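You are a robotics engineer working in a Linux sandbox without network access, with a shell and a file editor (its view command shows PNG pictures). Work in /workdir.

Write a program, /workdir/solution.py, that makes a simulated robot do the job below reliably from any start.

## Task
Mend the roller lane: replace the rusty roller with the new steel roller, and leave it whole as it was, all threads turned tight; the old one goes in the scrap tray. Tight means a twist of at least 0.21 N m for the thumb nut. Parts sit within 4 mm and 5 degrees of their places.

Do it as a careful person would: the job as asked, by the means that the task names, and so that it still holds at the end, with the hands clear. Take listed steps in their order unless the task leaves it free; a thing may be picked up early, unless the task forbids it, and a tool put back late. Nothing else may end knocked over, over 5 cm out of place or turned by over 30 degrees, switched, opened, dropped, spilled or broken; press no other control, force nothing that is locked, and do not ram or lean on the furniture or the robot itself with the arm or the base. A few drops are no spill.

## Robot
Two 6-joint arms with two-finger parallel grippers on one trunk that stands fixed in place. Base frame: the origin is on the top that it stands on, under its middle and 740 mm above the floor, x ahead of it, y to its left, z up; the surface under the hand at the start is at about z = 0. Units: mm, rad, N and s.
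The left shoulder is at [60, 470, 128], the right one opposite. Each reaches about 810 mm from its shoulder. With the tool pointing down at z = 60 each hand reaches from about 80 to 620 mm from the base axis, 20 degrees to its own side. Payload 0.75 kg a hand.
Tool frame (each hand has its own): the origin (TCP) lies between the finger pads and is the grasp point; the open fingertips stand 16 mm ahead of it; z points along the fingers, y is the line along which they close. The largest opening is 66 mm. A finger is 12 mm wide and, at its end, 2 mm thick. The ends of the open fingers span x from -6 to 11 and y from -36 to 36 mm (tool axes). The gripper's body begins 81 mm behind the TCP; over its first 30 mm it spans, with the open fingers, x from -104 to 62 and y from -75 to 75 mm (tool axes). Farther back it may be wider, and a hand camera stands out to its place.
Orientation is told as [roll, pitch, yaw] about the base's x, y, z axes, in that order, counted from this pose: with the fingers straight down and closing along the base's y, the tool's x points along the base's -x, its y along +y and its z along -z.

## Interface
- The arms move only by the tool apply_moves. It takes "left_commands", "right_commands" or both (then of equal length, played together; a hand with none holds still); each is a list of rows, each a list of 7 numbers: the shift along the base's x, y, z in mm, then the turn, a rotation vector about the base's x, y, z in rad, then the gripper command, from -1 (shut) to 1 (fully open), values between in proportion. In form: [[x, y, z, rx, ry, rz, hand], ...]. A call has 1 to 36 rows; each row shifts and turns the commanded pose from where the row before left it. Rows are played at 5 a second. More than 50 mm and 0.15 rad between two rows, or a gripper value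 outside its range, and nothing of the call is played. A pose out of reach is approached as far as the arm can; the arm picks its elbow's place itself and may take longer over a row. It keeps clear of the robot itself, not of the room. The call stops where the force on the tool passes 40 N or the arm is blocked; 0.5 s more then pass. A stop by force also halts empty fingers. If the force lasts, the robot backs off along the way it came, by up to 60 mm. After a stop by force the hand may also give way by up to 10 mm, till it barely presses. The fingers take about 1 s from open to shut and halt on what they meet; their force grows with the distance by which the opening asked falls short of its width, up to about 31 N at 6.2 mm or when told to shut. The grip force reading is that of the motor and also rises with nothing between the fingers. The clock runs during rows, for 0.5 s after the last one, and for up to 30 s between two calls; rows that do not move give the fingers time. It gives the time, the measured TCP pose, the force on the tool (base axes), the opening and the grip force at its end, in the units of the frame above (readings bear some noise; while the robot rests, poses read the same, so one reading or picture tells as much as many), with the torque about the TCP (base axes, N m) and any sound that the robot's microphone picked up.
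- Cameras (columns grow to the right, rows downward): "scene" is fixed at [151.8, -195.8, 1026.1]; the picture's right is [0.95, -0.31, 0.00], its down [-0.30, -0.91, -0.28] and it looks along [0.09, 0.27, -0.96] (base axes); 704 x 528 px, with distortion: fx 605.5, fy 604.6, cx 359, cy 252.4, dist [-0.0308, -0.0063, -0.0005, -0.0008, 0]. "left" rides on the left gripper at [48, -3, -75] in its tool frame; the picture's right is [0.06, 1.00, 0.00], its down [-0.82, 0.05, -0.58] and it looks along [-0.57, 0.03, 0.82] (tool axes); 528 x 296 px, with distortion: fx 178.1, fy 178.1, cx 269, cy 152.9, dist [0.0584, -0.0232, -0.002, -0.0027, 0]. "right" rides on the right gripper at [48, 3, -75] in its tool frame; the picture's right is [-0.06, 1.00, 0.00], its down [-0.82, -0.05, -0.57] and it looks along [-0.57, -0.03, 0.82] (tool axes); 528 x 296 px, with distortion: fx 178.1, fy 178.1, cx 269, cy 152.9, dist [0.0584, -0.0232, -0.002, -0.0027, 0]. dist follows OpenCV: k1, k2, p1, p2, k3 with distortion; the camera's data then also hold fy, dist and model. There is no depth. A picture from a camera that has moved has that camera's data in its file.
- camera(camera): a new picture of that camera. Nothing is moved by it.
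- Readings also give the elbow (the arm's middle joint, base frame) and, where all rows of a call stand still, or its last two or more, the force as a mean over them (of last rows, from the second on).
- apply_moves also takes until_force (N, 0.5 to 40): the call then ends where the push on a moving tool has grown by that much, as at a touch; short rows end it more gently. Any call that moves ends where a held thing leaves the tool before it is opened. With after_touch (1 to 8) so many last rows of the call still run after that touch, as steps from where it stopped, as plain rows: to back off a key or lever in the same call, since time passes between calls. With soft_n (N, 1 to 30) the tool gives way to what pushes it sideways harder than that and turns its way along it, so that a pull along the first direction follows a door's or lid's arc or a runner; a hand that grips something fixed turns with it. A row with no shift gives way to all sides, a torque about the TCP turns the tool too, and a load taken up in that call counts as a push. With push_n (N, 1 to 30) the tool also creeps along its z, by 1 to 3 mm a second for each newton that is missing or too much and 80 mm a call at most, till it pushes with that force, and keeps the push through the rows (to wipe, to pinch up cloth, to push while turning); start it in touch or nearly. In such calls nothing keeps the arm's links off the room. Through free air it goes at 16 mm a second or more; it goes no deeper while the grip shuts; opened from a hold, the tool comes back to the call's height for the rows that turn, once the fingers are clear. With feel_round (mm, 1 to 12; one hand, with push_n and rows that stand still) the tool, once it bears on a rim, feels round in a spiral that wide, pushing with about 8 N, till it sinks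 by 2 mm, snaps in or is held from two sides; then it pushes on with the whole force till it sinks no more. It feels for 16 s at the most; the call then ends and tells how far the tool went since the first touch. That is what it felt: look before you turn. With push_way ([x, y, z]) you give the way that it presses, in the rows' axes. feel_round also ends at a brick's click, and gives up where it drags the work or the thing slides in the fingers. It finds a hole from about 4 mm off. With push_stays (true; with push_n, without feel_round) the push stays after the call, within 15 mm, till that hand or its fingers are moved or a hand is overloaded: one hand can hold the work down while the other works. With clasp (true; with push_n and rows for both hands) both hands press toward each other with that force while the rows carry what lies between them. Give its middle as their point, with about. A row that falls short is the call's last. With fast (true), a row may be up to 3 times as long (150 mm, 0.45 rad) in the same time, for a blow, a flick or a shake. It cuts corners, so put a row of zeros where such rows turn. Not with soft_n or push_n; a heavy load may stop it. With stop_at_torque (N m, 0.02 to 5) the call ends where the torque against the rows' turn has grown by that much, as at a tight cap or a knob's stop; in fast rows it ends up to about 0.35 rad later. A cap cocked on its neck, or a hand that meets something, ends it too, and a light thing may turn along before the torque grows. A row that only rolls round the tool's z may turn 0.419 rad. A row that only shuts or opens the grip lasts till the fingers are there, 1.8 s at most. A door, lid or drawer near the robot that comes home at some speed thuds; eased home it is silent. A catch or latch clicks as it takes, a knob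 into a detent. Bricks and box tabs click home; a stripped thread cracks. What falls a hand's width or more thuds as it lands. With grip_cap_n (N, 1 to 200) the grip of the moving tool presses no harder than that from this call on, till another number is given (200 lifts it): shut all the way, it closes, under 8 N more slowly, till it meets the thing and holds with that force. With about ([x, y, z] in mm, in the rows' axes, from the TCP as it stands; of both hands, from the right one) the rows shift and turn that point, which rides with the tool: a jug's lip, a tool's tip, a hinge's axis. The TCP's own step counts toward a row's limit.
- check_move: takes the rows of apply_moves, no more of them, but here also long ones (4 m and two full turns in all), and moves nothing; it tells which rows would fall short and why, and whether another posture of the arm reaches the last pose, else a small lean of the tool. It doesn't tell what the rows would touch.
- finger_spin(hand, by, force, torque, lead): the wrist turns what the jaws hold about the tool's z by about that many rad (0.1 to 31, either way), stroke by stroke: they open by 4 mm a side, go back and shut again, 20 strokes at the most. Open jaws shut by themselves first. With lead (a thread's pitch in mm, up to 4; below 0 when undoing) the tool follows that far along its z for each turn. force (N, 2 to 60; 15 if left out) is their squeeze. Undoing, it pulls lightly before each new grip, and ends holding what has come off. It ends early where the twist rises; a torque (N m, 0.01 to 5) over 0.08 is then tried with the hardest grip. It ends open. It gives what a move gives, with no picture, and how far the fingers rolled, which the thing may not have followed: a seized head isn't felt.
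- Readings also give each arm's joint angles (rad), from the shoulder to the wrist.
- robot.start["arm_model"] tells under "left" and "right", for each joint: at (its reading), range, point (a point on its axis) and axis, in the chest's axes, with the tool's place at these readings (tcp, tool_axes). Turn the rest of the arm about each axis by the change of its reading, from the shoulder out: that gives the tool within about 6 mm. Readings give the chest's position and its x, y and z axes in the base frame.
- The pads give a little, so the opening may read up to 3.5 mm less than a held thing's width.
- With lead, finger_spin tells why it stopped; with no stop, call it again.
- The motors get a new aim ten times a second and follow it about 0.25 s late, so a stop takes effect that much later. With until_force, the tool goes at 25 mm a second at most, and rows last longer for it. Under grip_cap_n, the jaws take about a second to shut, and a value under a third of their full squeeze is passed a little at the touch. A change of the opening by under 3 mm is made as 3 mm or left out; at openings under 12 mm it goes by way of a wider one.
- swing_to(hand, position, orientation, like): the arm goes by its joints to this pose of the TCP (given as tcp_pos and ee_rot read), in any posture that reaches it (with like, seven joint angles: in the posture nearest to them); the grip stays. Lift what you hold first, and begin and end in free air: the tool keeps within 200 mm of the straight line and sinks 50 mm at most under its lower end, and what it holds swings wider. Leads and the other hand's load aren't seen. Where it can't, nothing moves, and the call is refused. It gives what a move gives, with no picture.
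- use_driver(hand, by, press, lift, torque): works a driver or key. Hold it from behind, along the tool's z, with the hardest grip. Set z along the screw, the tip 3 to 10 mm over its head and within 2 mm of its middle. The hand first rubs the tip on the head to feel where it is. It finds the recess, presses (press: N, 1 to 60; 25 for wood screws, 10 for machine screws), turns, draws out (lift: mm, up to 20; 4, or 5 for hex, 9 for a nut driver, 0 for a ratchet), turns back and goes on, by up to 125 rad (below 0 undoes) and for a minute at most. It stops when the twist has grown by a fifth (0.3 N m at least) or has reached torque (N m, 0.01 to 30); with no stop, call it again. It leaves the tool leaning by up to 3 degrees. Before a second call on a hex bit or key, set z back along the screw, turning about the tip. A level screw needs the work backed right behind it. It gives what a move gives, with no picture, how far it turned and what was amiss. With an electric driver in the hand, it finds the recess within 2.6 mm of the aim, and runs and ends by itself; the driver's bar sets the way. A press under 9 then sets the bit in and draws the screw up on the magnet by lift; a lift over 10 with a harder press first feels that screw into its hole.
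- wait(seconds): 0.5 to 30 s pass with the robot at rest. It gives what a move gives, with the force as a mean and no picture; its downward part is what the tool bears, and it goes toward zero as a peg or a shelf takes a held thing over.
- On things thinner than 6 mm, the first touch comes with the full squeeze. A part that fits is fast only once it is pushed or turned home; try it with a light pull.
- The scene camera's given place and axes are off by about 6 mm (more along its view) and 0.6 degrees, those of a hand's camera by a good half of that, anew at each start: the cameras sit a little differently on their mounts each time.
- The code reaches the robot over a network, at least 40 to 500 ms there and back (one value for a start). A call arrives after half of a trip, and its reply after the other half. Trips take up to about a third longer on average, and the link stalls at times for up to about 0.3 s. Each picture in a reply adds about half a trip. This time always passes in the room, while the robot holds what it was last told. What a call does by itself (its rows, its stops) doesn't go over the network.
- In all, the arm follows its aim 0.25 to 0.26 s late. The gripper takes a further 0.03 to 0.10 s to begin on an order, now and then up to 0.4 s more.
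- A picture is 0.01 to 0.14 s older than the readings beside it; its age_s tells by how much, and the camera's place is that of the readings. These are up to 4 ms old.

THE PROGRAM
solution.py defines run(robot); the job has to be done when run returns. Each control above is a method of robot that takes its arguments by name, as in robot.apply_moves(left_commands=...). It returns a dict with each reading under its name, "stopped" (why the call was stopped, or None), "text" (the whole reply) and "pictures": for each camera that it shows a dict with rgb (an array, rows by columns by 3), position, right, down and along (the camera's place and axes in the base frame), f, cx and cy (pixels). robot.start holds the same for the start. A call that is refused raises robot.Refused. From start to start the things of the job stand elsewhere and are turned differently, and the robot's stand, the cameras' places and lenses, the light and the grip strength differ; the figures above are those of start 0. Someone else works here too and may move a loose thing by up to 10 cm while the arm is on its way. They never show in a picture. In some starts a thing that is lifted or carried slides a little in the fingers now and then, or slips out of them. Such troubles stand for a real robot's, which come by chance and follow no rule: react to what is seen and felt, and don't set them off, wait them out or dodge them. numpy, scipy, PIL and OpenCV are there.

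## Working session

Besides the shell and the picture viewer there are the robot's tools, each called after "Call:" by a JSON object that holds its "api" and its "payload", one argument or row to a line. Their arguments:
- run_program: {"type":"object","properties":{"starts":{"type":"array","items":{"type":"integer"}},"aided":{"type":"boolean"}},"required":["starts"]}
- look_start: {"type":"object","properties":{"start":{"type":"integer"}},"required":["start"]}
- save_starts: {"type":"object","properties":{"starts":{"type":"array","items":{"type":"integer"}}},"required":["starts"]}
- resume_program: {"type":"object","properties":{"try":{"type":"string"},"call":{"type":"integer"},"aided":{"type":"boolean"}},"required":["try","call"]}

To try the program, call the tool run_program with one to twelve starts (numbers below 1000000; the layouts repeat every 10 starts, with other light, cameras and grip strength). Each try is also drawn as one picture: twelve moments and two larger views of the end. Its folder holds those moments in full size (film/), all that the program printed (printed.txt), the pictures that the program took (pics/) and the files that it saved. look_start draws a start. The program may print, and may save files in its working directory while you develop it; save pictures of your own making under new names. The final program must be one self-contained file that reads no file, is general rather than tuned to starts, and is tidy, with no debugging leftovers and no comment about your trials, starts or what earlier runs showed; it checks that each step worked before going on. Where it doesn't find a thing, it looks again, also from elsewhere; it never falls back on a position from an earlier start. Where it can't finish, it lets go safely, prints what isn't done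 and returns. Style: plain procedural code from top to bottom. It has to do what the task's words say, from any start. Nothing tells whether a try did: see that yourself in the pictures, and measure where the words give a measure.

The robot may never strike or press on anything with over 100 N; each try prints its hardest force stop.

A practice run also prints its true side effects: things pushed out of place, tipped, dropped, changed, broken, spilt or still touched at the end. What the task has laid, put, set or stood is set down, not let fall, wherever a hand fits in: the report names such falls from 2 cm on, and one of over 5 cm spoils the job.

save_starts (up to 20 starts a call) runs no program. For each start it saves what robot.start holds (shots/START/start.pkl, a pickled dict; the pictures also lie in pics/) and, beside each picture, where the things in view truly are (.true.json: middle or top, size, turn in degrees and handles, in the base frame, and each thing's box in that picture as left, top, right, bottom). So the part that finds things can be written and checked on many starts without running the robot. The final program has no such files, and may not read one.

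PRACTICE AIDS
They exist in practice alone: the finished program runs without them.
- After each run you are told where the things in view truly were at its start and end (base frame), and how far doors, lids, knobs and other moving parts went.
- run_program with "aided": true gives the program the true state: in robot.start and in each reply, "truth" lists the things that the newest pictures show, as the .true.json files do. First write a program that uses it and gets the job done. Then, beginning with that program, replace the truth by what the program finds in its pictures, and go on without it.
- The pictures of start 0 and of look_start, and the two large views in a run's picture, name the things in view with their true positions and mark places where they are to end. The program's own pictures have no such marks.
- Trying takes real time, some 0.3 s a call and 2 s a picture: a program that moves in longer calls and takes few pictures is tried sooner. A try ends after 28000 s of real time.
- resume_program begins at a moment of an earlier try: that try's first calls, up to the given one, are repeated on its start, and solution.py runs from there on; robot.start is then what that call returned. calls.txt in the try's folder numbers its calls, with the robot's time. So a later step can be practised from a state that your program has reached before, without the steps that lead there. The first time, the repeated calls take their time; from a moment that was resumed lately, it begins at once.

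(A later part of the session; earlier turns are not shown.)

```bash
cd /workdir && cat src/c_vision.py src/d_fingers.py
```

```text
# ---------------------------------------------------------------- pictures

def colour_maps(rgb):
    """How much each pixel looks like each material, from 0 to 1. The bench's brown sets the white balance."""
    soft = cv2.GaussianBlur(rgb, (0, 0), 0.6)
    for _ in range(2):
        r, g, b = cv2.split(soft)
        hue, tint = (g - b) / np.maximum(r - b, 4), (r - b) / (r + 10)
        brown = (np.abs(hue - 0.53) < 0.12) & (np.abs(tint - 0.49) < 0.13) & (r > 50)
        if brown.mean() > 0.05:
            soft = soft * (np.float32([125, 94, 59]) / np.median(soft[::3, ::3][brown[::3, ::3]], 0)) ** 0.7
    maps = np.zeros((8,) + r.shape, np.float32)
    maps[BLUE] = ramp((b - r) / (b + 12), 0.12, 0.35)
    maps[YELLOW] = ramp(hue, 0.62, 0.72) * ramp(tint + 0.25 * ramp(r, 190, 240), 0.34, 0.46) * ramp(r, 70, 110)
    maps[RED] = ramp(hue, 0.30, 0.18) * ramp(tint, 0.14, 0.26) * ramp(r, 40, 70)
    maps[RUST] = ramp(hue, 0.18, 0.28) * ramp(hue, 0.49, 0.42) * ramp(tint, 0.42, 0.54) * ramp(r, 30, 55)
    neutral = ramp(tint, 0.38, 0.26) * (1 - maps[BLUE]) * (1 - maps[RED]) * (1 - maps[YELLOW])
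    maps[STEEL] = neutral * ramp(g, 55, 100)
    maps[GREY] = neutral * ramp(g, 150, 110)
    maps[BENCH] = ramp(tint, 0.26, 0.36) * ramp(tint, 0.68, 0.60) * ramp(hue, 0.36, 0.45) * ramp(hue, 0.72, 0.63)
    maps[HOLE] = -1.5 * np.log(r + g + b + 20)
    return maps


def make_view(picture):
    rgb = picture["rgb"].astype(np.float32)
    T = np.eye(4)
    T[:3, :3] = Rotation.from_matrix(np.array([picture[k] for k in ("right", "down", "along")]).T).as_matrix()
    T[:3, 3] = picture["position"]
    return {"rgb": rgb, "maps": colour_maps(rgb), "T": T, "free": np.ones(rgb.shape[:2], bool),
            "f": np.array([picture["f"], picture.get("fy", picture["f"])]),
            "c": np.array([picture["cx"], picture["cy"]]),
            "dist": np.array(picture.get("dist", np.zeros(5)), float)}


def distort(view, xy):
    k1, k2, p1, p2, k3 = view["dist"]
    x, y = xy[..., 0], xy[..., 1]
    r2 = x * x + y * y
    q = np.minimum(r2, 3.2)
    k = 1 + q * (k1 + q * (k2 + q * k3))
    return np.stack([x * k + 2 * p1 * x * y + p2 * (r2 + 2 * x * x), y * k + p1 * (r2 + 2 * y * y) + 2 * p2 * x * y], -1)


def project(view, points):
    """Pixels of points given in the camera's frame."""
    xy = np.clip(points[..., :2] / np.maximum(points[..., 2:], 1e-3), -6, 6)
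    return distort(view, xy) * view["f"] + view["c"]


def rays(view, pixels):
    """Directions in the camera's frame (z = 1) that the pixels look along."""
    goal = (np.asarray(pixels, float) - view["c"]) / view["f"]
    xy = goal.copy()
    for _ in range(8):
        xy += goal - distort(view, xy)
    return np.concatenate([xy, np.ones(xy.shape[:-1] + (1,))], -1)


def usable(view, pixels, margin=2):
    height, width = view["free"].shape
    x, y = np.round(pixels[..., 0]).astype(int), np.round(pixels[..., 1]).astype(int)
    inside = (x >= margin) & (x < width - margin) & (y >= margin) & (y < height - margin)
    return inside & view["free"][np.clip(y, 0, height - 1), np.clip(x, 0, width - 1)]


def sample(image, pixels):
    pixels = pixels.astype(np.float32)
    return cv2.remap(image, pixels[..., 0], pixels[..., 1], cv2.INTER_LINEAR, borderMode=cv2.BORDER_REPLICATE)


def cast(things, directions):
    """Depth and material of the first thing that each ray meets. Poses are in the camera's frame."""
    depth = np.full(len(directions), np.inf)
    material = np.full(len(directions), BENCH)
    for body, T in things:
        eye = inv(T)[:3, 3]
        d = T[:3, :3].T @ directions.T
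        d[np.abs(d) < 1e-9] = 1e-9
        slowness = 1 / d
        width = np.abs(slowness)
        for axis, centre, half, stuff in body["solids"]:
            o = eye - centre
            middle, reach = -o[:, None] * slowness, half[:, None] * width
            near, far = (middle - reach).max(0), (middle + reach).min(0)
            hit = np.flatnonzero((near < far) & (near > 0) & (near < depth))
            near, far = near[hit], far[hit]
            if axis is not None:
                i, j = (axis + 1) % 3, (axis + 2) % 3
                a, b = d[i, hit] ** 2 + d[j, hit] ** 2, o[i] * d[i, hit] + o[j] * d[j, hit]
                square = b * b - a * (o[i] ** 2 + o[j] ** 2 - half[i] ** 2)
                root = np.sqrt(np.maximum(square, 0))
                near = np.maximum(near, (-b - root) / a)
                inside = (square > 0) & (near < np.minimum(far, (root - b) / a)) & (near < depth[hit])
                hit, near = hit[inside], near[inside]
            depth[hit], material[hit] = near, stuff
    return depth, material


def outline(body, eye):
    """Points and tangents, about 1 mm apart, on a body's edges and on its cylinders' sides as seen from the eye."""
    points, tangents = [body["points"]], [body["tangents"]]
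    for axis, centre, half, _ in body["solids"]:
        if axis is not None and half[axis] > 3:
            along, radius = np.eye(3)[axis], half[axis - 1]
            toward = (eye - centre) * (1 - along)
            share = min(radius / norm(toward), 1.0)
            toward = toward / norm(toward)
            for side in (-1, 1):
                rim = centre + radius * (share * toward + side * np.sqrt(1 - share ** 2) * np.cross(along, toward))
                line = rim + np.outer(np.arange(1 - half[axis], half[axis]), along)
                points.append(line)
                tangents.append(np.tile(along, (len(line), 1)))
    return np.vstack(points), np.vstack(tangents)


def expected_edges(view, body, T, others):
    """The body's edges that should show in the picture, with the materials on their two sides."""
    points, tangents = outline(body, inv(T)[:3, 3])
    seen = apply(T, points)
    pixels = project(view, seen)
    keep = np.flatnonzero((seen[:, 2] > 15) & usable(view, pixels, 4))
    points, tangents, seen, pixels = points[keep], tangents[keep], seen[keep], pixels[keep]
    way = project(view, seen + 0.2 * tangents @ T[:3, :3].T) - pixels
    normals = way[:, ::-1] * [1, -1] / (norm(way, axis=1, keepdims=True) + 1e-9)
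    things = [(body, T)] + list(others)
    keep = np.flatnonzero(cast(things, seen / seen[:, 2:])[0] > seen[:, 2] - 0.7)
    cells = pixels[keep] // 4 @ [4, 4000] + np.round(np.arctan2(*normals[keep].T) / (np.pi / 4)) % 4
    keep = keep[np.unique(cells, return_index=True)[1]]
    points, pixels, normals = points[keep], pixels[keep], normals[keep]
    beside = pixels + np.array([-2.2, -0.3, 0.3, 2.2])[:, None, None] * normals
    stuff = cast(things, rays(view, beside).reshape(-1, 3))[1].reshape(4, -1)
    keep = (stuff[0] == stuff[1]) & (stuff[2] == stuff[3]) & (stuff[1] != stuff[2]) & usable(view, beside).all(0)
    return points[keep], pixels[keep], normals[keep], stuff[1][keep], stuff[2][keep]


def summit(curves, best):
    """Where between its neighbours each curve's peak lies, in steps."""
    a, b, c = (curves[np.arange(len(best)), best + k] for k in (-1, 0, 1))
    return np.clip(0.5 * (a - c) / np.minimum(a - 2 * b + c, -1e-6), -1, 1)


def refine(misses, x, trust, prior, reach):
    """Robust least squares on misses in pixels over a shift and a turn. Returns them and their covariance."""
    for width in np.geomspace(reach, max(0.22 * reach, 0.55), 5):
        miss = misses(x)
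        J = np.array([(misses(x + step) - miss) / step.sum() for step in np.diag([1e-2] * 3 + [1e-4] * 3)]).T
        weight = trust / (1 + (miss / width) ** 2) ** 2
        cov = inv(J.T @ (J * weight[:, None]) + prior)
        x = x - cov @ (J.T @ (weight * miss) + prior @ x)
    return x, cov


def find_edges(view, pixels, normals, before, behind, reach):
    """How far along its normal each edge truly lies, and whether it was found."""
    steps = np.arange(-reach - 3, reach + 3.01, 0.5)
    line = pixels[:, None] + steps[:, None] * normals[:, None]
    maps = np.array([sample(m, line) for m in view["maps"]])
    rows = np.arange(len(pixels))
    sign = maps[before, rows] * (behind != HOLE)[:, None] - maps[behind, rows] * (before != HOLE)[:, None]
    side = normals[:, None, ::-1] * [1, -1]
    colour = sum(sample(view["rgb"], line + k * side) for k in (-0.8, 0, 0.8)) / 3
    count = len(steps) - 12
    contrast = sum(sign[:, 6 - k:6 - k + count] - sign[:, 6 + k:6 + k + count] for k in (2, 3, 4, 5)) / 4
    slope = norm(colour[:, 7:7 + count] - colour[:, 5:5 + count], axis=2)
    peak = (slope >= np.roll(slope, 1, 1)) & (slope >= np.roll(slope, -1, 1)) & usable(view, line[:, 6:6 + count])
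    peak[:, [0, -1]] = False
    score = np.where(peak, np.minimum(contrast, 1.5) + 0.5 * slope / (slope + 30) - 0.35 * np.abs(steps[6:-6]) / reach, -9)
    best = np.clip(score.argmax(1), 1, count - 2)
    return steps[6 + best] + 0.5 * summit(slope, best), peak[rows, best] & (contrast[rows, best] > 0.45) & (slope[rows, best] > 4)


def fit(view, body, T0, pivot, spread, others=(), reaches=(10, 6, 4, 3), riders=()):
    """Refines a body's pose in the camera's frame on the picture's edges.

    T0 is the pose expected; spread is how far it may be off (or the covariance), along and about the axes of pivot.
    others only hide things where they are; riders hide things and move with the body.
    """
    spread = np.asarray(spread, float)
    prior = inv(spread if spread.ndim == 2 else np.diag(spread ** 2))
    back = inv(pivot)
    x = np.zeros(6)

    def moved(values):
        return pivot @ pose(values[:3], values[3:]) @ back @ T0

    result = {"T": T0, "share": 0.0, "count": 0, "x": x, "cov": inv(prior)}
    for reach in reaches:
        T = moved(x)
        hiders = list(others) + [(rider, T @ at) for rider, at in riders]
        points, pixels, normals, before, behind = expected_edges(view, body, T, hiders)
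        if len(points) < 8:
            return result
        offset, found = find_edges(view, pixels, normals, before, behind, reach)
        if found.sum() < 8:
            return result
        points, normals = points[found], normals[found]
        goal = (pixels[found] * normals).sum(1) + offset[found]

        def misses(values):
            return (project(view, apply(moved(values), points)) * normals).sum(1) - goal

        x, cov = refine(misses, x, 0.4, prior, reach)
        good = np.abs(misses(x)) < 1.2
        result = {"T": moved(x), "share": good.sum() / len(found), "count": int(good.sum()), "x": x, "cov": cov}
    return result


def from_above(view, image, grid, height):
    """A picture's values at the places of a level grid, and which of those the picture shows."""
    seen = apply(inv(view["T"]), np.dstack([grid, np.full(grid.shape[:2], height)]))
    pixels = project(view, seen)
    shown = usable(view, pixels) & (seen[..., 2] > 0.3 * norm(seen, axis=2))
    return sample(image, pixels), shown.astype(np.float32)


def square_grid(centre, cells, size):
    steps = size * np.arange(-cells, cells + 1)
    return np.dstack(np.meshgrid(centre[0] + steps, centre[1] + steps))


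def top_view(body, grid):
    """Material and height of the body, seen from straight above, at the places of a grid in its frame."""
    material, top = np.full(grid.shape[:-1], BENCH), np.full(grid.shape[:-1], -np.inf)
    for axis, centre, half, stuff in body["solids"]:
        off = np.abs(grid - centre[:2]) / half[:2]
        hit = ((norm(off, axis=-1) if axis == 2 else off.max(-1)) <= 1) & (top < centre[2] + half[2])
        material[hit], top[hit] = stuff, centre[2] + half[2]
    return material, top


def depth_in(mask, size):
    """How far each cell lies inside a mask, in mm."""
    return size * cv2.distanceTransform(np.uint8(mask), cv2.DIST_L2, 5)


def search(view, thing, near, radius, turns, taken=()):
    """Looks for a thing that lies level within a radius of a pose, turned by one of the turns.

    Returns the best pose and its score, 1 for a perfect match. Places near those taken are left out.
    """
    size = 2.0 if thing["half"][1] < 40 else 3.0
    cells, reach = int((norm(thing["half"][:2]) + 24) / size), int(radius / size)
    material, _ = top_view(thing["body"], square_grid((0, 0), cells, size))
    grid = square_grid(near[:2, 3], cells + reach, size)
    value, shown = from_above(view, view["maps"][BENCH] + view["maps"][RED], grid, near[2, 3])
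    foreign = cv2.blur(shown * (1 - value), (7, 7)) > 0.4
    alone = (depth_in(depth_in(foreign, size) < 55, size) > 62) | (thing["kind"] == "lane")
    layers = []
    for stuff in set(range(BLUE, HOLE)) & set(material.ravel()):
        inside = np.float32(material == stuff)
        if inside.sum() > 0.08 * (material != BENCH).sum() and (stuff != YELLOW or thing["kind"] != "nut"):
            away = depth_in(material != stuff, size)
            height = near[2, 3] + np.median([centre[2] for _, centre, _, other in thing["body"]["solids"] if other == stuff])
            value, shown = from_above(view, view["maps"][stuff], grid, height)
            ring = np.float32((away > 8) & (away < 22))
            layers += [(shown * (1.5 * (value * alone) - 0.5), inside / inside.sum()), (-shown * value, ring / ring.sum())]
    places = square_grid(near[:2, 3], reach, size)
    cost = 0.05 * norm(places - near[:2, 3], axis=2) / radius
    for point, width in taken:
        cost[norm(places - point, axis=2) < width] = 9
    best = (near, -9.0)
    for turn in turns:
        yaw = yaw_of(near) + turn
        M = cv2.getRotationMatrix2D((cells, cells), -yaw / DEG, 1)
        score = sum(cv2.matchTemplate(image, cv2.warpAffine(mask, M, mask.shape), cv2.TM_CCORR) for image, mask in layers)
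        score = 2 * score / len(layers) - cost
        row, column = np.unravel_index(score.argmax(), score.shape)
        if score[row, column] > best[1]:
            best = (flat(*places[row, column], near[2, 3], yaw), float(score[row, column]))
    return best


# ---------------------------------------------------------------- the hand cameras

def finger_corners(opening, side):
    """A finger's outline in the tool's frame: near edge, the two corners of the tip, far edge."""
    corners = np.array([[15.27, 17.33, -19.1], [8.83, 0.18, 15.9], [-1.16, -0.1, 15.08], [-15.96, 4.06, -24.92]])
    return (corners + [0, opening / 2, 0]) * [1, side, 1]


def hide_fingers(view, mount, opening):
    mask = np.zeros(view["free"].shape, np.uint8)
    for side in (-1, 1):
        a, b, c, d = finger_corners(opening, side)
        path = np.array([a + [0, 150 * side, 0], a, b, c, d, c + 1.8 * (d - c)])
        dense = np.vstack([np.linspace(p, q, 12) for p, q in zip(path, path[1:])])
        edge = project(view, apply(inv(mount), dense))
        out = view["c"][0] + 900 * side
        rim = np.vstack([[out, edge[0, 1]], edge, [edge[-1, 0], 900], [out, 900]])
        cv2.fillPoly(mask, [np.round(rim).astype(np.int32)], 1)
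    view["free"] = cv2.dilate(mask, np.ones((3, 3), np.uint8)) == 0


def fit_mount(view, opening, nominal):
    """The camera's true pose in the tool's frame, from the fingers' outlines in its picture."""
    spread = np.array([3, 2.5, 4, 0.004, 0.004, 0.004])
    points, tangents = [], []
    for side in (-1, 1):
        corners = finger_corners(opening, side)
        for k, shares in enumerate((np.linspace(0.1, 0.92, 14), np.linspace(0.25, 0.75, 6), np.linspace(0.08, 0.95, 14))):
            points.append(corners[k] + np.outer(shares, corners[k + 1] - corners[k]))
            tangents.append(np.tile(side * (corners[k + 1] - corners[k]), (len(shares), 1)))
    points, tangents = np.vstack(points), np.vstack(tangents)
    rows = np.arange(len(points))

    def mount(values):
        return pose(values[:3]) @ nominal @ pose(turn=values[3:])

    x = np.zeros(6)
    for reach in (20, 14, 9, 5, 3, 3):
        pixels = project(view, apply(inv(mount(x)), points))
        way = project(view, apply(inv(mount(x)), points + 0.01 * tangents)) - pixels
        normals = way[:, ::-1] * [-1, 1] / norm(way, axis=1, keepdims=True)
        steps = np.arange(-reach - 1, reach + 1.01, 0.5)
        red = sample(view["rgb"][:, :, 0], pixels[:, None] + steps[:, None] * normals[:, None])
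        rise = red[:, 4:] - red[:, :-4]
        best = np.clip((rise / (red[:, 4:] + red[:, :-4] + 30) * (red[:, :-4] < 80)).argmax(1), 1, rise.shape[1] - 2)
        for _ in range(2):
            best = np.clip(best + np.argmax([rise[rows, best + k] for k in (-1, 0, 1)], 0) - 1, 1, rise.shape[1] - 2)
        goal = (pixels * normals).sum(1) + steps[best + 2] + 0.5 * summit(rise, best)

        def misses(values):
            return (project(view, apply(inv(mount(values)), points)) * normals).sum(1) - goal

        x, _ = refine(misses, x, 2.0 * (rise[rows, best] > 15), np.diag(spread ** -2), reach)
    return mount(x)
```

```bash
cd /workdir && cat src/e_arm.py dev/devtail.py dev/mk.sh dev/embed.py dev/v.py
```

```text
# ---------------------------------------------------------------- the arms
# An arm is a dict. Its joints stick within a dead band round their aim, and its true pose differs from the read
# one by an error that is learnt from the hand camera: joint offsets, a shift of the whole arm and a local rest.

JOINTS = [0, 1, 3, 4, 5, 6]
DEAD_BAND = np.array([4.5, 7.0, 5.0, 2.0, 2.2, 2.5]) / 1000
JOINT_STEP = np.array([1.0, 1.5, 1.5, 2.0, 2.0, 2.0]) / 1000
LOCAL_ERROR = np.array([1.2, 1.2, 1.2, 0.007, 0.007, 0.007])
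FULL_OPENING = 66.0
POINT_DOWN = pose(turn=(0, np.pi, 0))


def make_arm(robot, hand):
    start = robot.start
    model = start["arm_model"][hand]
    chest = pose(start["chest position"])
    home = pose(apply(chest, model["tcp"]))
    home[:3, :3] = Rotation.from_matrix(np.array(model["tool_axes"]).T).as_matrix()
    axes = np.array(model["axis"])[JOINTS]
    spread = np.r_[np.array([1.5, 1.5, 1.5, 3, 3, 3]) * DEG, 9, 9, 4, np.array([0.4, 0.4, 0.7]) * DEG, LOCAL_ERROR]
    arm = {"robot": robot, "hand": hand, "home": home, "at": np.array(model["at"])[JOINTS],
           "axes": axes / norm(axes, axis=1, keepdims=True), "points": apply(chest, model["point"])[JOINTS],
           "range": np.array(model["range"])[JOINTS], "grip": 1.0, "held": None, "lead": np.zeros(6),
           "error": np.zeros(18), "cov": np.diag(spread ** 2)}
    note(arm, start)
    arm["aim"], arm["seen_from"], arm["shoulder"] = arm["q"], read_pose(arm), arm["points"][0, :2]
    view = make_view(start["pictures"][hand])
    arm["mount"] = fit_mount(view, reading(arm, "opening"), inv(read_pose(arm)) @ view["T"])
    return arm


def reading(arm, name):
    return np.array(arm["reply"][arm["hand"] + "_" + name], float)


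def read_pose(arm):
    T = pose(reading(arm, "tcp_pos"))
    T[:3, :3] = Rotation.from_euler("xyz", reading(arm, "ee_rot")).as_matrix()
    return T @ POINT_DOWN


def note(arm, reply):
    """Takes in a reply. The tool's pose is read more finely than the joints, so it refines them."""
    arm["reply"] = reply
    q = reading(arm, "joint angles")[JOINTS]
    T, J = forward(arm, q)
    arm["q"] = q + np.clip(np.linalg.lstsq(J, gap(read_pose(arm), T), rcond=None)[0], -0.004, 0.004)


def forward(arm, q):
    """The tool's pose as read at these joint angles, and its Jacobian."""
    T = np.eye(4)
    axes, points = np.zeros((6, 3)), np.zeros((6, 3))
    for k in range(6):
        axes[k], points[k] = T[:3, :3] @ arm["axes"][k], apply(T, arm["points"][k])
        step = pose(turn=arm["axes"][k] * (q[k] - arm["at"][k]))
        step[:3, 3] = arm["points"][k] - step[:3, :3] @ arm["points"][k]
        T = T @ step
    T = T @ arm["home"]
    return T, np.c_[np.cross(axes, T[:3, 3] - points), axes].T


def shift_terms(lever):
    """What a small shift and turn about a point do to a pose that lies at this lever from it."""
    terms = np.eye(6)
    terms[:3, 3:] = np.cross(np.eye(3), lever).T
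    return terms


def error_terms(T, J):
    return np.c_[J, shift_terms(T[:3, 3] - [300, 0, 0]), np.eye(6)]


def true_forward(arm, q):
    T, J = forward(arm, q)
    return nudged(T, error_terms(T, J) @ arm["error"]), J


def where(arm):
    """The best estimate of the tool's true pose."""
    return true_forward(arm, arm["q"])[0]


def solve(arm, goal, q):
    """The joint angles near q that truly put the tool at the goal, or None."""
    for _ in range(30):
        T, J = true_forward(arm, q)
        miss = gap(goal, T)
        if norm(miss[:3]) < 0.02 and norm(miss[3:]) < 1e-4:
            return q
        step = np.linalg.lstsq(J, miss, rcond=None)[0]
        q = q + step * min(1, 0.4 / np.abs(step).max())
    return None


def posture(arm, goal):
    """The joint angles of the usual posture for a pose, or None if it is out of reach."""
    reach = goal[:2, 3] - arm["shoulder"]
    if not 170 < norm(reach) < 700:
        return None
    q = np.array([np.arctan2(reach[1], reach[0]) * arm["axes"][0, 2], 0.1, 1.5, 0.0, 1.5, 0.0])
    T, J = forward(arm, q)
    turn = T[:3, :3].T @ goal[:3, 0]
    q[5] = np.arctan2(turn[1], turn[0]) * np.sign(J[3:, 5] @ T[:3, 2])
    q = solve(arm, goal, q)
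    if q is None:
        return None
    q[5] = wrap(q[5])
    inside = (q > arm["range"][:, 0] + 0.05) & (q < arm["range"][:, 1] - 0.05)
    return q if inside.all() and q[2] > 0.4 and q[4] > 0.3 else None


def send(arm, steps, **options):
    """Plays steps of the tool. Returns why the arm stopped early, or None."""
    rows = [[float(value) for value in step] + [arm["grip"]] for step in steps]
    for first in range(0, len(rows), 36):
        note(arm, arm["robot"].apply_moves(**{arm["hand"] + "_commands": rows[first:first + 36]}, **options))
        if arm["reply"]["stopped"]:
            arm["aim"], arm["lead"] = arm["q"], np.zeros(6)
            break
    if arm["held"] and reading(arm, "opening") < 0.6 * arm["held"]["width"]:
        raise Trouble(f"the {arm['held']['name']} slipped out of the fingers")
    return arm["reply"]["stopped"]


def follow(arm, path, free=True):
    """Leads the joints along a path of angles, each aim set ahead by the dead band.

    In free air the joints rest one dead band behind their aim, which tells anew where that aim is.
    """
    if free:
        arm["aim"] = arm["q"] + arm["lead"]
    steps, last, before = [], arm["q"], forward(arm, arm["aim"])[0]
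    for q in path:
        moving = np.abs(q - last) > JOINT_STEP
        arm["lead"] = np.where(moving, np.sign(q - last) * DEAD_BAND, arm["lead"])
        last = np.where(moving, q, last)
        arm["aim"] = q + arm["lead"]
        T = forward(arm, arm["aim"])[0]
        step = gap(T, before)
        parts = int(max(norm(step[:3]) / 48, norm(step[3:]) / 0.145)) + 1
        steps += [step / parts] * parts
        before = T
    stopped = send(arm, steps)
    if stopped:
        raise Trouble(f"the {arm['hand']} arm was stopped: {stopped}")


def line(arm, goal, step=15.0, free=True):
    """Moves the tool straight to a pose near by."""
    start, q, path = where(arm), arm["q"], []
    way = gap(goal, start)
    count = int(max(norm(way[:3]) / step, norm(way[3:]) / 0.1)) + 1
    for k in range(1, count + 1):
        q = solve(arm, nudged(start, way * k / count), q)
        if q is None:
            raise Trouble(f"a pose is out of the {arm['hand']} arm's reach")
        path.append(q)
    follow(arm, path, free)


def route(arm, first, last):
    """Joint angles along a swing that does not sag on its way, and begins and ends gently."""
    low, high = (true_forward(arm, q)[0][2, 3] for q in (first, last))
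    count = int(np.max(np.abs(last - first) / [0.07, 0.1, 0.1, 0.12, 0.12, 0.14])) + 2
    path = []
    for share in (1 - np.cos(np.linspace(0, np.pi, count + 1)[1:])) / 2:
        q = first + share * (last - first)
        T = true_forward(arm, q)[0]
        level = solve(arm, raised(T, low + share * (high - low) - T[2, 3]), q)
        path.append(q if level is None else level)
    return path


def settle(arm, goal, within=0.8, tries=5):
    """Corrects the tool's place in free air."""
    for _ in range(tries):
        miss = gap(goal, where(arm))
        if max(norm(miss[:2]), abs(miss[2]) / 2, 60 * norm(miss[3:5]), 120 * abs(miss[5])) < within:
            return
        line(arm, raised(goal, -miss[2] * (abs(miss[2]) < 1.5 * within)))


def lower(arm, goal, step=2.5, push=6.0):
    """Lowers the tool onto a pose in short steps, till it is there or meets something. Returns how far above it ends."""
    asked = left = where(arm)[2, 3] - goal[2, 3]
    drag = [3.0]
    while left > 0.7 and left - asked < 12:
        asked -= min(step, left)
        line(arm, raised(goal, asked), free=False)
        before, left = left, where(arm)[2, 3] - goal[2, 3]
        extra, stalled = reading(arm, "force")[2] - np.median(drag), before - left < 0.4 * min(step, before)
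        if extra > push * (1 if stalled else 1.7):
            break
        if not stalled:
            drag.append(reading(arm, "force")[2])
    return left


def ease(arm):
    """Takes the push off what the tool touches."""
    follow(arm, [arm["q"]], free=False)


def roll(arm, angle, step=0.4, **options):
    """Turns the wrist alone; a positive angle is anticlockwise, seen from above. Returns why it stopped, or None."""
    T, J = forward(arm, arm["aim"])
    count = int(abs(angle) / step) + 1
    arm["aim"] = arm["aim"] - np.eye(6)[5] * np.sign(J[3:, 5] @ T[:3, 2]) * angle
    arm["lead"][5] = np.copysign(DEAD_BAND[5], arm["aim"][5] - arm["q"][5])
    return send(arm, [np.r_[0, 0, 0, -T[:3, 2] * angle / count]] * count, **options)


def wrist(arm, q=None):
    """The wrist's angle, anticlockwise as seen from above."""
    T, J = forward(arm, arm["q"] if q is None else q)
    return -(arm["q"] if q is None else q)[5] * np.sign(J[3:, 5] @ T[:3, 2])


def set_grip(arm, opening, **options):
    """Returns the opening that the fingers come to."""
    grip = float(np.clip(2 * opening / FULL_OPENING - 1, -1, 1))
    if grip != arm["grip"]:
        arm["grip"] = grip
        send(arm, [np.zeros(6)], **options)
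    return float(reading(arm, "opening"))


def take_view(arm):
    view = make_view(arm["robot"].camera(camera=arm["hand"])["pictures"][arm["hand"]])
    view["T"] = where(arm) @ arm["mount"]
    hide_fingers(view, arm["mount"], float(reading(arm, "opening")))
    return view


def locate(arm, view, thing, doubt, riders=()):
    """Corrects both the arm's error and a thing's pose from a picture. Returns whether the thing was seen there.

    doubt is how far the thing may be off: sideways, in height and in its turn.
    """
    T, J = forward(arm, arm["q"])
    terms = error_terms(T, J)
    kept = 0.9 * np.exp(-norm(gap(T, arm["seen_from"]) * [1, 1, 1, 60, 60, 60]) / 150)
    fade = np.r_[np.ones(12), np.full(6, kept)]
    error = arm["error"] * fade
    cov = arm["cov"] * np.outer(fade, fade) + np.diag(np.r_[np.zeros(12), LOCAL_ERROR ** 2 * (1 - kept ** 2)])
    tool = nudged(T, terms @ error)
    own = shift_terms(tool[:3, 3] - thing["at"][:3, 3]) * [doubt[0], doubt[0], doubt[1], 0, 0, doubt[2]]
    expected = terms @ cov @ terms.T + own @ own.T
    eye = inv(tool @ arm["mount"])
    blur = np.sqrt(np.trace(expected[:3, :3])) + 150 * np.sqrt(np.trace(expected[3:, 3:]))
    hiders = [(arm["held"]["body"], inv(arm["mount"]) @ arm["in_hand"])] if arm["held"] else []
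    result = fit(view, thing["body"], eye @ thing["at"], eye @ pose(tool[:3, 3]), expected, hiders,
                 (20, 14, 9, 6, 4, 3) if blur > 14 else (10, 6, 4, 3), riders)
    if result["share"] < 0.45 or result["count"] < 25:
        return False
    gain = cov @ terms.T @ inv(expected)
    arm["error"] = error + gain @ gap(thing["at"] @ inv(result["T"]) @ inv(arm["mount"]), tool)
    arm["cov"], arm["seen_from"] = cov - gain @ (expected - result["cov"]) @ gain.T, T
    view["T"] = where(arm) @ arm["mount"]
    height = thing["at"][2, 3]
    thing["at"] = levelled(view["T"] @ result["T"])
    if not doubt[1]:
        thing["at"][2, 3] = height
    return True


# ======== development logging
import pickle as _pk, os as _os, time as _time
_LOG=open('log.txt','w'); _VIEWS=[]
np.set_printoptions(suppress=True,precision=2,linewidth=200)
def log(*a):
    _LOG.write(' '.join(str(np.round(x,2)) if isinstance(x,(float,np.floating)) else str(x) for x in a)+'\n'); _LOG.flush()
def vec(T): return np.r_[T[:3,3],turn_of(T)/DEG]
def dg(a,b): return gap(a,b)*[1,1,1,1/DEG,1/DEG,1/DEG]
def keep(tag,view,**k):
    d={a:b for a,b in view.items() if a not in('maps','rgb')}; d['rgb']=view['rgb'].astype(np.uint8); d.update(k); d['tag']=tag
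    with open('views.pkl','ab') as f: _pk.dump(d,f)
    _VIEWS.append(1); return len(_VIEWS)-1
def brief(arm):
    r=arm['reading']; h=arm['hand']
    return f"t={r['t']} F={r[h+'_force']} T={r[h+'_ft_torque']} o={r[h+'_opening']} g={r[h+'_gripper_force']} stop={r['stopped']}"+(' SOUND '+str([l for l in r['text'].split('\n') if 'sound' in l or 'heard' in l]) if 'sound' in r['text'] or 'heard' in r['text'] else '')
def true_lane_of(T):
    t=[t for t in T if t['name']=='roller lane frame'][0]
    n=np.array([t['centre'] for t in T if t['name']=='steel roller' and t['centre'][2]>40]); n=n[np.argsort(-n[:,1])]
    d=n[-1]-n[0]
    return flat(*t['centre'][:2],0,np.arctan2(d[1],d[0]))
def save_arm(arm,name):
    _pk.dump({k:v for k,v in arm.items() if k not in('robot','reading')},open(name,'wb'))
#!/bin/bash
cd /workdir; cat src/[a-y]*.py dev/devtail.py $1 > solution.py; python3 -m py_compile solution.py
import sys,base64,zlib
print("_STATE=%r"%base64.b85encode(zlib.compress(open(sys.argv[1],'rb').read())).decode())
print("def _state():\n    import base64,zlib\n    return _pk.loads(zlib.decompress(base64.b85decode(_STATE)))")
import sys,pickle,json,time,glob,os
sys.path.insert(0,'/workdir')
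for f in sorted(glob.glob('/workdir/src/[a-y]*.py')): exec(compile(open(f).read(),f,'exec'))
np.set_printoptions(suppress=True,precision=2,linewidth=170)
def overlay(view,things,sc=2.5,crop=None,text='',gamma=0.8,reach=3,others=()):
    im=(255*(view['rgb'][:,:,::-1]/255)**gamma).astype(np.uint8)
    im=cv2.resize(im,None,fx=sc,fy=sc,interpolation=cv2.INTER_CUBIC)
    for i,(b,T) in enumerate(things):
        pts,px,n,a,c=expected_edges(view,b,T,[t for j,t in enumerate(things) if j!=i]+list(others))
        if len(px)==0: continue
        off,ok=find_edges(view,px,n,a,c,reach)
        for p,nn,o,k in zip(px,n,off,ok):
            q=tuple(((p+0.5)*sc*16-8).astype(int))
            cv2.circle(im,q,18,(0,255,0) if k and abs(o)<1 else ((255,255,0) if k else (255,0,255)),-1,cv2.LINE_AA,4)
    if crop: im=im[int(crop[1]*sc):int(crop[3]*sc),int(crop[0]*sc):int(crop[2]*sc)].copy()
    cv2.putText(im,text,(4,im.shape[0]-6),0,0.5,(255,255,255),1)
    return im
def sheet(ims,cols,out='/workdir/dev/z.png'):
    H=max(i.shape[0] for i in ims);W=max(i.shape[1] for i in ims)
    ims=[cv2.copyMakeBorder(i,0,H-i.shape[0],0,W-i.shape[1],cv2.BORDER_CONSTANT) for i in ims]
    while len(ims)%cols: ims.append(np.zeros_like(ims[0]))
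    cv2.imwrite(out,np.vstack([np.hstack(ims[k:k+cols]) for k in range(0,len(ims),cols)]))
def start(s): return pickle.load(open(f'/workdir/shots/{s}/start.pkl','rb'))
def truth(s):
    T={}
    for c in ['scene','left','right']:
        for t in json.load(open(f'/workdir/shots/{s}/pics/000_{c}.true.json'))['things']:
            if 'centre' in t: T[(t['name'],tuple(t['centre']))]=t
    return list(T.values())
def true_lane(s):
    T=truth(s); t=[t for t in T if t['name']=='roller lane frame'][0]
    n=np.array([t['centre'] for t in T if t['name']=='steel roller' and t['centre'][2]>40]); n=n[np.argsort(-n[:,1])]
    d=n[-1]-n[0]
    return flat(*t['centre'][:2],0,np.arctan2(d[1],d[0]))
def vec(T): return np.r_[T[:3,3],turn_of(T)/DEG]
def tool(r,h='left'):
    T=np.eye(4); T[:3,:3]=Rotation.from_euler('xyz',r[h+'_ee_rot']).as_matrix()@np.diag([-1.,1,-1]); T[:3,3]=r[h+'_tcp_pos']; return T
def views(run):
    out=[]
    if not os.path.exists(run): run=sorted(glob.glob(f'/workdir/runs/{run}*'))[-1]
    with open(run+'/views.pkl','rb') as f:
        while True:
            try: out.append(pickle.load(f))
            except EOFError: break
    return out
def live(d):
    d=dict(d); d['rgb']=d['rgb'].astype(np.float32); d['maps']=colour_maps(d['rgb']); return d
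def plain(d,sc=1.0,crop=None,gamma=0.8,text=None):
    im=(255*(d['rgb'][:,:,::-1]/255)**gamma).astype(np.uint8)
    if crop: im=im[crop[1]:crop[3],crop[0]:crop[2]]
    im=cv2.resize(im,None,fx=sc,fy=sc,interpolation=cv2.INTER_CUBIC)
    cv2.putText(im,text or d.get('tag',''),(4,im.shape[0]-6),0,0.5,(255,255,255),1); return im

def lane_state(gone=0,rusty=3):
    solids=frame_solids()
    for k,x in enumerate(SLOTS): solids+=placed(roller_solids(RUST if k==rusty else STEEL),flat(x,0,AXLE_Z,np.pi/2))
    for y in (-SIDE_Y,SIDE_Y):
        if y<0 or gone<3: solids+=placed(bar_solids(12,GREY),flat(0,y,56))
        if y<0 or gone<2: solids+=placed(bar_solids(26,YELLOW),flat(0,y,75))
        if y<0 or gone<1: solids+=placed(nut_solids(),flat(0,y,96))
    return make_body(solids)
```

View /workdir/start0/pics/000_scene.png

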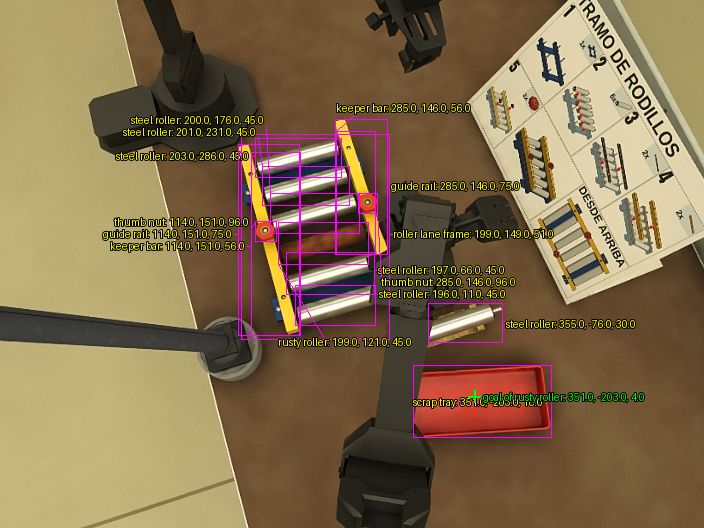

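```bash
cd /workdir && ls runs runs/00[3-9]* | head -120; cat dev/x3.py; cat dev/z.py
```

```text
runs:
002_start1
003_start7
004_start7
005_start18
005_start2
005_start7
006_start7
007_start7
008_start7
009_start2
009_start7
010_start7

runs/003_start7:
calls.txt
film
film.png
log.pkl
pics
printed.txt
solution.py

runs/004_start7:
calls.txt
film
film.png
log.pkl
pics
printed.txt
solution.py

runs/005_start18:
calls.txt
film
film.png
log.pkl
pics
printed.txt
rec.pkl
solution.py

runs/005_start2:
calls.txt
film
film.png
log.pkl
pics
printed.txt
rec.pkl
solution.py

runs/005_start7:
calls.txt
film
film.png
log.pkl
pics
printed.txt
rec.pkl
solution.py

runs/006_start7:
calls.txt
film
film.png
log.txt
pics
printed.txt
solution.py
views.pkl

runs/007_start7:
arm.pkl
calls.txt
film
film.png
log.txt
pics
printed.txt
solution.py
views.pkl

runs/008_start7:
arm.pkl
calls.txt
film
film.png
log.txt
pics
printed.txt
solution.py
views.pkl

runs/009_start2:
calls.txt
film
film.png
log.pkl
log.txt
pics
printed.txt
solution.py

runs/009_start7:
calls.txt
film
film.png
log.pkl
log.txt
pics
printed.txt
solution.py
_STATE='c$|$_c{o*DA2#PogDDz~nd&MfA?>vzGSo3#m6YM&99*2kaR?E~d=HUh2ysk(8m>}NDSI_&l%h~Kbu)DmMFS!^uI$zGJ<s=b?{n85dp~>cwb%3R_xHZ<Z?9OfY`ytHGb5U-%@OmZGQ7DQu>cyKJ$>?J2GY2k1&q+Zpa?y8FD8qo7Z@7A_M@^`)Cev|+MPx7VlqP5tWYmDH;c;=pP9+!%wl+xQ?j_WLJ3@RVNY%n*O9AjD{L!fE0)Ohoy8INW=90kzP%(uH{zxwlg~vt!lqmbg<>-`J!THJLTs*Qih1m6v%&BV!4O=?*8M5Sdo9@5QU9@QVJ2MrZHVs08J3L$*@Q0W*OfQyoEidAJM9`HQ^J4`eR@0y!*8$$jD!|tf{dLuixwq>0ZWrZ&6lUwBi|3gh5m882i$2G91$v;>nq{=)3=ZEo&EijB&ILqQp{IJ{*o!>HM<SW^YoEA`s5<qm1xv{GjJT-uDh5f@!k;JO;5wGRDA(&tn{W-CtJxS#i-%5kRL5-E1Ed7Y{uUpf<vn;UPzp31w6{C8ot#a`2OVY?zbz)InUQ0ggwt!M&%T=g2JH-mq%sJLrvGjYv1M{Ih4ZrHotq`fKr#C34Gml$@9cOCb)59O~<aJFxXzEwy0PzM8cK`V)`-I{{}b(&p$FfsL_aGC;Z3vJ@9XpqHFHJo9<7KhA8q{Vjp?!6pYW5k_ac?6OJO!#(T-<SHj5o`=iL~CFp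)b7(P?tPoek>aB&uu;Y0f&ZV?i<M@F(v=4PhkRdmM9vhz1KOHIN(rz)=*a6SPc#{#2EFH3;?KDu@6GfDh^=il%?;o;;s3EM*+P29>A{=esB-F;YoLEJ6yJ^A(1UZVwgb158g8jHnb{Q#dVsj`g3<J;R}wR3?$xzf2|Y$tFsF>|5&0*E~^?|MCc4)Uku%$FE&fi*4WclW)y(0ut8cbA5__@{7ZBd=<utAg#c0?Ug7kTqgWJ*lq;SR=_=>4tVN$1JcxtSk(cx^nX6oSp)~aKW)I=VACH^_ub1m8DSZjdg!=gfq<PkgSNNY=R3#yJb~`BjC)}h<Y)@euUXpc7{_k6)7R1G36o8rf0g~Q20Hkp#%ZeGTd3K_wpik?(u*-JL?Kon(e`>)13?VecX0?ZToU?_m%wOiS(0Tq*qzdRJjUd`Tu6rn|J^eWAVQVxAHMb#h^&u(+-UCNz>rqEg_J!Qt=?qVF@r)5l@%NcLty5OwMz4aRf|3t4wwPp9nh@y)>Bm5VMbZ+aSa$CypQ-CVAb%eS9@=QgQ)fot!G<Mrrr^pN5!UaFwER-eXLiQfsoWPXshwX%MvJXF%!Glfkv0d7yB3(_!<N44@FL^YKtyF9BVzL}k>xBh<TZ%Lp`H5b|g0xMErsaJ+2dp2{@A4mK5`^OC5*^nF0#zKSQrj#kMn8GhHXgJS+|A==fL)+dsWGYH3&$zIifoh!hKj(641t6pKf0XYuZ&5Dp;qBcC)(1OWj`!DP=DgY%%-DdwOUI3F$tdTLMC4dKB&$~eyAG=A{h-(vS!wOdT>l(!L5%YVls;pEr1PYa<x6QQOz+2h2a}l=AP(Jy{x?2B-n7me|Qqht|;<?_J{+N&_#NqFCi6;3lKsXHeS#>uziGj`5%lOBg`U%dFEXq~wCM@#j&dn^PC~&6A-yTNBg4Q)|ZXy@dz{(8COGV2+U=nY=o6bgmAokc@+j#F>FCjb2=iwfIb=YUCb~Ke^1<c}QHzinE!feOIV--?8Sd?>+@7>5Qf<ACGCE<KEaTMvp2i4^X;)Advao|f8Ztvfr3PfYxbz`UHU~Qts`c)nW;OA#6pLXxahFx_5j<rcyux?`r*SLF}FjZXLk~{kyktp@jH8)Ox)x3Tz6K`z+oK9CaTHJSp9!@%HI*v}Ta^px|ab_#=prpbg+UpfjVo%qrQ0m0OkxmyPeUz7ybqUTV`Iv=p*y}UdYcf`YS<MQ$J$N=SGL#tE@c0CH7_fZzx{5@=!{>)~<P2iXHn_50(GyIHI{r0yt33489+uHao(q-OJQ>=M2av8Yui)2j2ilr_(H;XIiFjEHih61*w*Bp;ccX_t5a0dMjC87i^bv;Y(t`N-j^nOMhJB0V2K;e#OM|V4I-XH;%eiFB2zbuZJE{fTfSc*iyxhfM(2w54_!L<Tn9LmOtkca<)%e=Ye7_#>dV~AkNa;VIVlGv~+rb9P@6r&Ysk*|omM?Sqk1c^;kZ)y?Un-GKPau7ap}K7R&IiKrk`?PdI$?~9EL|k&6fcaM93R@c{6hk88D(hiRj~wNDfdHS3jKfrr>Pd|--Tm5w*_-m??8Ec-!V<aSD^7_IVWw%0~!jsv~05W1l98@wxlL+gsCV$vXF0!kzXDmopvI9)T6rmj`(=9gv8-WU!c1@Qv?6hGN<Funh3aCBj9f2wP0uz-)s8NAqak%Oj+CTwH}HtFFG@BeG!OV7U7Ax9D}=xICdNGP0+<OjuR(h4$Y&Lmb&;-U=hkOag-lC<Xb)Dms3cmX-FTPs4f`dL-Y}e!~QH~{nw{c*p>Y^BK>6VW0$F!7V75R1f#4+V*iDop_>%-ULbV?cxbMsP$#YnRSd4V?U-yNW_uV91{Bs{^%L@*FM{ic!3AWV3Q&$6@FDX<1o_qw`6UPG)Dr1Kd4#OXR>a2?!jYZ5TFdF85C|wzWAk$EU~%Kw<x^dX@cj1Dx#?@PVB9aI-rGFagD?fr#{JdF1aI}Z)8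))MqVm^Y#xgFZ680$9by1%F2jv(O<wpwgtu*or9qBX@=>tP`sY871MmUD@w6u*zmV)b{H&4AAT?0}CGG!|atRd^{YU9*;9cb;`p0AeBj4e}6H-3<wN$8AN=2J=wF@vAU{_;K7gHWE@N{~6W2jxeG7U^3z<QGMx({7{>Dyj<u@o^I2kSV|Z>*3e0K-JcD>I!l^P*5Y?P{tylT9W=YyG1MD2ghy8o+&$mW%&B}cQ$JP9Q8Rq>M!yr*B_xgWuY9?M){$Ie0vM|#RTaz66xbOs!JZ?;~0g+;mes^&=dIzEQ(7Pr`qMgs98NNI&*9wbMy>w(vtxZe>7)KJYE4r=92x^9`(8BsK0oiT<4)Y)j~Pehw?)W`Ie|7{Stz78jSQ&gzD0Jp5$ZaK@x``NioScrw?eSofyfIH-#a&B~EVh?ciYP;mgI(WMKg6`zEO0%Ah`%h5E}Cl<S%(Px(1yj@?H2K|#J<fcz4UbZUn5A(24VB@yxQl|$ml^+<Iq<&R;lqAlfpDQ5}Qvj&=;X>ph|`v2fRCi}iB>bJ3|&y}J6Vuf;j4$9LxD8~+?{P^rn`nDJO<<(MBr~ODD2fmPXsmvky*nx1+!#8(1i+{!REZS=m;(`dredK@8CG`LC2=)Cq)NeCUpR+~%<&FiJ>$WIQ^-+%Hqx@ha--Zp7e)#}Mow`0H_3^TttjpGOBp>!RBo6CsEoBY<!x;G^N%af-hb@-!{?z!!kv_2XNLAGZm0I99JI%iK?iX;(r}J2JOFdYk_Ci7-aTJK?h9qP*PLg|-pF(IfhC7|b{L#wfesp^6Skw01q4p1-!#~7-Fa4_j7Eb)O?bQ49>rh$AT_MIi1lQd)ULm#TEo_e(IK3z81sHr3jPuV`LP`2u{q1=^c)HA<`r{Lq!Md^Y1*zLF16BNl-2LJqC^Nd-mRIKe?{=8tfy_|Gk2abA#mNjfgLy<$0g7{1l(<$uY&v2U6SuP)8lI6Hly=#I&riM38UA4iSU!4linHlB(9vnftLK#f^TzhZ_|H;T!=D!BT1h(qyS&${81CJ$`mA8X+O_>)cUj_MU9Q8`e}gkr?=P!rV%P'
def _state():
    import base64,zlib
    return _pk.loads(zlib.decompress(base64.b85decode(_STATE)))
def lane_now(gone):
    solids = frame_solids()
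    for k, x in enumerate(SLOTS):
        solids += shifted(roller_solids(RUST if k == 3 else STEEL), (x, 0, AXLE_Z))
    for y in (-SIDE_Y, SIDE_Y):
        if y<0 or gone<3: solids += shifted(bar_solids(12, BLACK), (0, y, 56))
        if y<0 or gone<2: solids += shifted(bar_solids(26, YELLOW), (0, y, 75))
        if y<0: solids.append(rod(2, (0, y, 96), 29, 16, RED))
    return make_body(solids)
def run(robot):
    arm=_state(); arm['robot']=robot; arm['reading']=robot.wait(seconds=0.5)
    W=flat(234,192,0,-89*DEG); st={'B':lane_now(1),'held':[]}
    def tr(name): return [(t['centre'],t['yaw'],t['tilt']) for t in robot.camera(camera='left')['truth'] if t['name']==name]
    def look(tag):
        v=take_view(arm); b=where(arm); r=locate(arm,v,st['B'],W,st['held']); i=keep(tag,v,tool=where(arm),mount=arm['mount'],W=W)
        log(i,tag,'corr',dg(where(arm),b),r and (round(float(r['share']),2),r['count'])); return v
    def snap(tag): log(keep(tag,take_view(arm),tool=where(arm),mount=arm['mount'],W=W),tag)
    def put(G,z):
        line(arm,nudged(G,np.r_[0,0,z+12-G[2,3],0,0,0]),15); settle(arm,nudged(G,np.r_[0,0,z+12-G[2,3],0,0,0]),1.5)
        for k in range(6):
            line(arm,nudged(G,np.r_[0,0,z+9-3*k-G[2,3],0,0,0])); log('down',z+9-3*k,where(arm)[2,3],brief(arm))
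        set_grip(arm,40); line(arm,nudged(where(arm),np.r_[0,0,40,0,0,0])); snap('put'); line(arm,nudged(where(arm),np.r_[0,0,100,0,0,0]))
    roll(arm,-2.3)
    yaw=yaw_of(where(arm)@POINT_DOWN)
    G=flat(330,450,160,yaw)@POINT_DOWN; line(arm,G,30); put(G,18); log(tr('thumb nut'))
    N=W@flat(0,SIDE_Y,0)
    for gone,(zc,ztcp,h,stuff,name) in enumerate([(75,86,26,YELLOW,'guide rail'),(56,68.5,12,BLACK,'keeper bar')]):
        G=N@flat(3.8,0,150,0)@POINT_DOWN; set_grip(arm,34); line(arm,G,30); look('above')
        G=N@flat(3.8,0,120,0)@POINT_DOWN; line(arm,G); settle(arm,G); look('near')
        G=N@flat(3.8,0,ztcp,0)@POINT_DOWN; line(arm,G,10); settle(arm,G); look('at'); settle(arm,G)
        log(dg(G,where(arm)),brief(arm)); set_grip(arm,0); log('shut',dg(G,where(arm)),brief(arm)); snap('shut')
        st['B']=lane_now(gone+2); st['held']=[(make_body(bar_solids(h,stuff)),inv(where(arm))@N@flat(0,0,zc))]
        a=where(arm)
        for dz in (5,15,25,35,45,55,70):
            line(arm,nudged(a,np.r_[0,0,dz,0,0,0]),5); log('lift',dz,dg(where(arm),a),brief(arm))
            if dz in (25,55): snap('lift'); log(tr(name))
        look('out')
        line(arm,nudged(a,np.r_[-25,0,70,0,0,0])); look('aside')
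        line(arm,nudged(a,np.r_[25,0,70,0,0,0])); look('aside')
        G=flat(330,560+60*gone,170,0)@POINT_DOWN; line(arm,flat(330,300,170,-1.3)@POINT_DOWN,30); line(arm,G,30); put(G,ztcp-zc+h/2); st['held']=[]; log(tr(name))
    set_grip(arm,66)
    for G in [N@flat(0,0,140,0),N@flat(-90,0,120,0),N@flat(0,0,135,np.pi/2),N@flat(90,0,120,np.pi/2),N@flat(27,-20,100,np.pi/2),N@flat(0,30,130,np.pi/2),N@flat(110,40,110,np.pi/2)]:
        line(arm,nudged(where(arm),np.r_[0,0,max(0,150-where(arm)[2,3]),0,0,0])); g=G@POINT_DOWN; line(arm,nudged(g,np.r_[0,0,150-g[2,3],0,0,0]),30); line(arm,g); look('bare')
    keep('scene',make_view(robot.camera(camera='scene')['pictures']['scene']))
    line(arm,nudged(where(arm),np.r_[0,0,80,0,0,0]))
    save_arm(arm,'arm.pkl')
exec(open('dev/v.py').read())
old={}
for f in sorted(glob.glob('/workdir/dev/src_old/*.py')): exec(open(f).read(),old)
class R: pass
for s in range(0,20,2):
    r=R(); r.start=start(s); o=[]
    for h in ('left','right'):
        a=make_arm(r,h); b=old['make_arm'](r,h); m,sh=old['fit_mount']([(old['make_view'](r.start['pictures'][h]),66.)],b['mount'])
        o+=[a['mount'][:3,3],a['mount'][:3,3]-m[:3,3],round(sh,2)]
    print(s,*o)
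a=make_arm(r,'left'); t=time.time()
for rad in (180,220,300,400,500,540,560,580,600):
    print(rad,[None if (q:=posture(a,flat(60+rad*0.6,470-rad*0.8,z,0.3)@POINT_DOWN)) is None else np.round(q,2).tolist() for z in (20,150,260)])
print(time.time()-t, wrist(a), a['q'])
```

```bash
cd /workdir && python3 -c "
import json
d=json.load(open('shots/0/pics/000_scene.true.json'))
for t in d['things']: print({k:v for k,v in t.items() if k!='box'})
print([k for k in d])
"
```

```text
{'name': 'roller lane frame', 'centre': [199.0, 149.0, 51.0], 'size': [330.0, 221.0, 102.0], 'yaw': -91.0, 'tilt': 0, 'foot_top_z': [0.0, 102.0]}
{'name': 'steel roller', 'centre': [203.0, 286.0, 45.0], 'size': [32.0, 32.0, 184.0], 'yaw': -91.0, 'tilt': 90, 'foot_top_z': [29.0, 61.0]}
{'name': 'steel roller', 'centre': [201.0, 231.0, 45.0], 'size': [32.0, 32.0, 184.0], 'yaw': -91.0, 'tilt': 90, 'foot_top_z': [29.0, 61.0]}
{'name': 'steel roller', 'centre': [200.0, 176.0, 45.0], 'size': [32.0, 32.0, 184.0], 'yaw': -91.0, 'tilt': 90, 'foot_top_z': [29.0, 61.0]}
{'name': 'steel roller', 'centre': [355.0, -76.0, 30.0], 'size': [32.0, 32.0, 184.0], 'yaw': -90.0, 'tilt': 90, 'foot_top_z': [13.0, 47.0]}
{'name': 'steel roller', 'centre': [197.0, 66.0, 45.0], 'size': [32.0, 32.0, 184.0], 'yaw': -91.0, 'tilt': 90, 'foot_top_z': [29.0, 61.0]}
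{'name': 'steel roller', 'centre': [196.0, 11.0, 45.0], 'size': [32.0, 32.0, 184.0], 'yaw': -91.0, 'tilt': 90, 'foot_top_z': [29.0, 61.0]}
{'name': 'keeper bar', 'centre': [114.0, 151.0, 56.0], 'size': [330.0, 18.0, 12.0], 'yaw': -91.0, 'tilt': 0, 'foot_top_z': [50.0, 62.0]}
{'name': 'guide rail', 'centre': [114.0, 151.0, 75.0], 'size': [330.0, 18.0, 26.0], 'yaw': -91.0, 'tilt': 0, 'foot_top_z': [62.0, 88.0]}
{'name': 'keeper bar', 'centre': [285.0, 146.0, 56.0], 'size': [330.0, 18.0, 12.0], 'yaw': -91.0, 'tilt': 0, 'foot_top_z': [50.0, 62.0]}
{'name': 'guide rail', 'centre': [285.0, 146.0, 75.0], 'size': [330.0, 18.0, 26.0], 'yaw': -91.0, 'tilt': 0, 'foot_top_z': [62.0, 88.0]}
{'name': 'thumb nut', 'centre': [114.0, 151.0, 96.0], 'size': [31.0, 31.0, 16.0], 'yaw': -91.0, 'tilt': 0, 'foot_top_z': [88.0, 104.0]}
{'name': 'thumb nut', 'centre': [285.0, 146.0, 96.0], 'size': [31.0, 31.0, 16.0], 'yaw': -91.0, 'tilt': 0, 'foot_top_z': [88.0, 104.0]}
{'name': 'rusty roller', 'centre': [199.0, 121.0, 45.0], 'size': [32.0, 32.0, 184.0], 'yaw': -91.0, 'tilt': 90, 'foot_top_z': [29.0, 61.0]}
{'name': 'scrap tray', 'top': [351.0, -203.0, 4.0], 'size': [88.0, 218.0], 'yaw': -105.0}
{'name': 'scrap tray', 'centre': [351.0, -203.0, 18.0], 'size': [100.0, 230.0, 35.0], 'yaw': -105.0, 'tilt': 0, 'foot_top_z': [0.0, 35.0]}
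['time_s', 'things']
```

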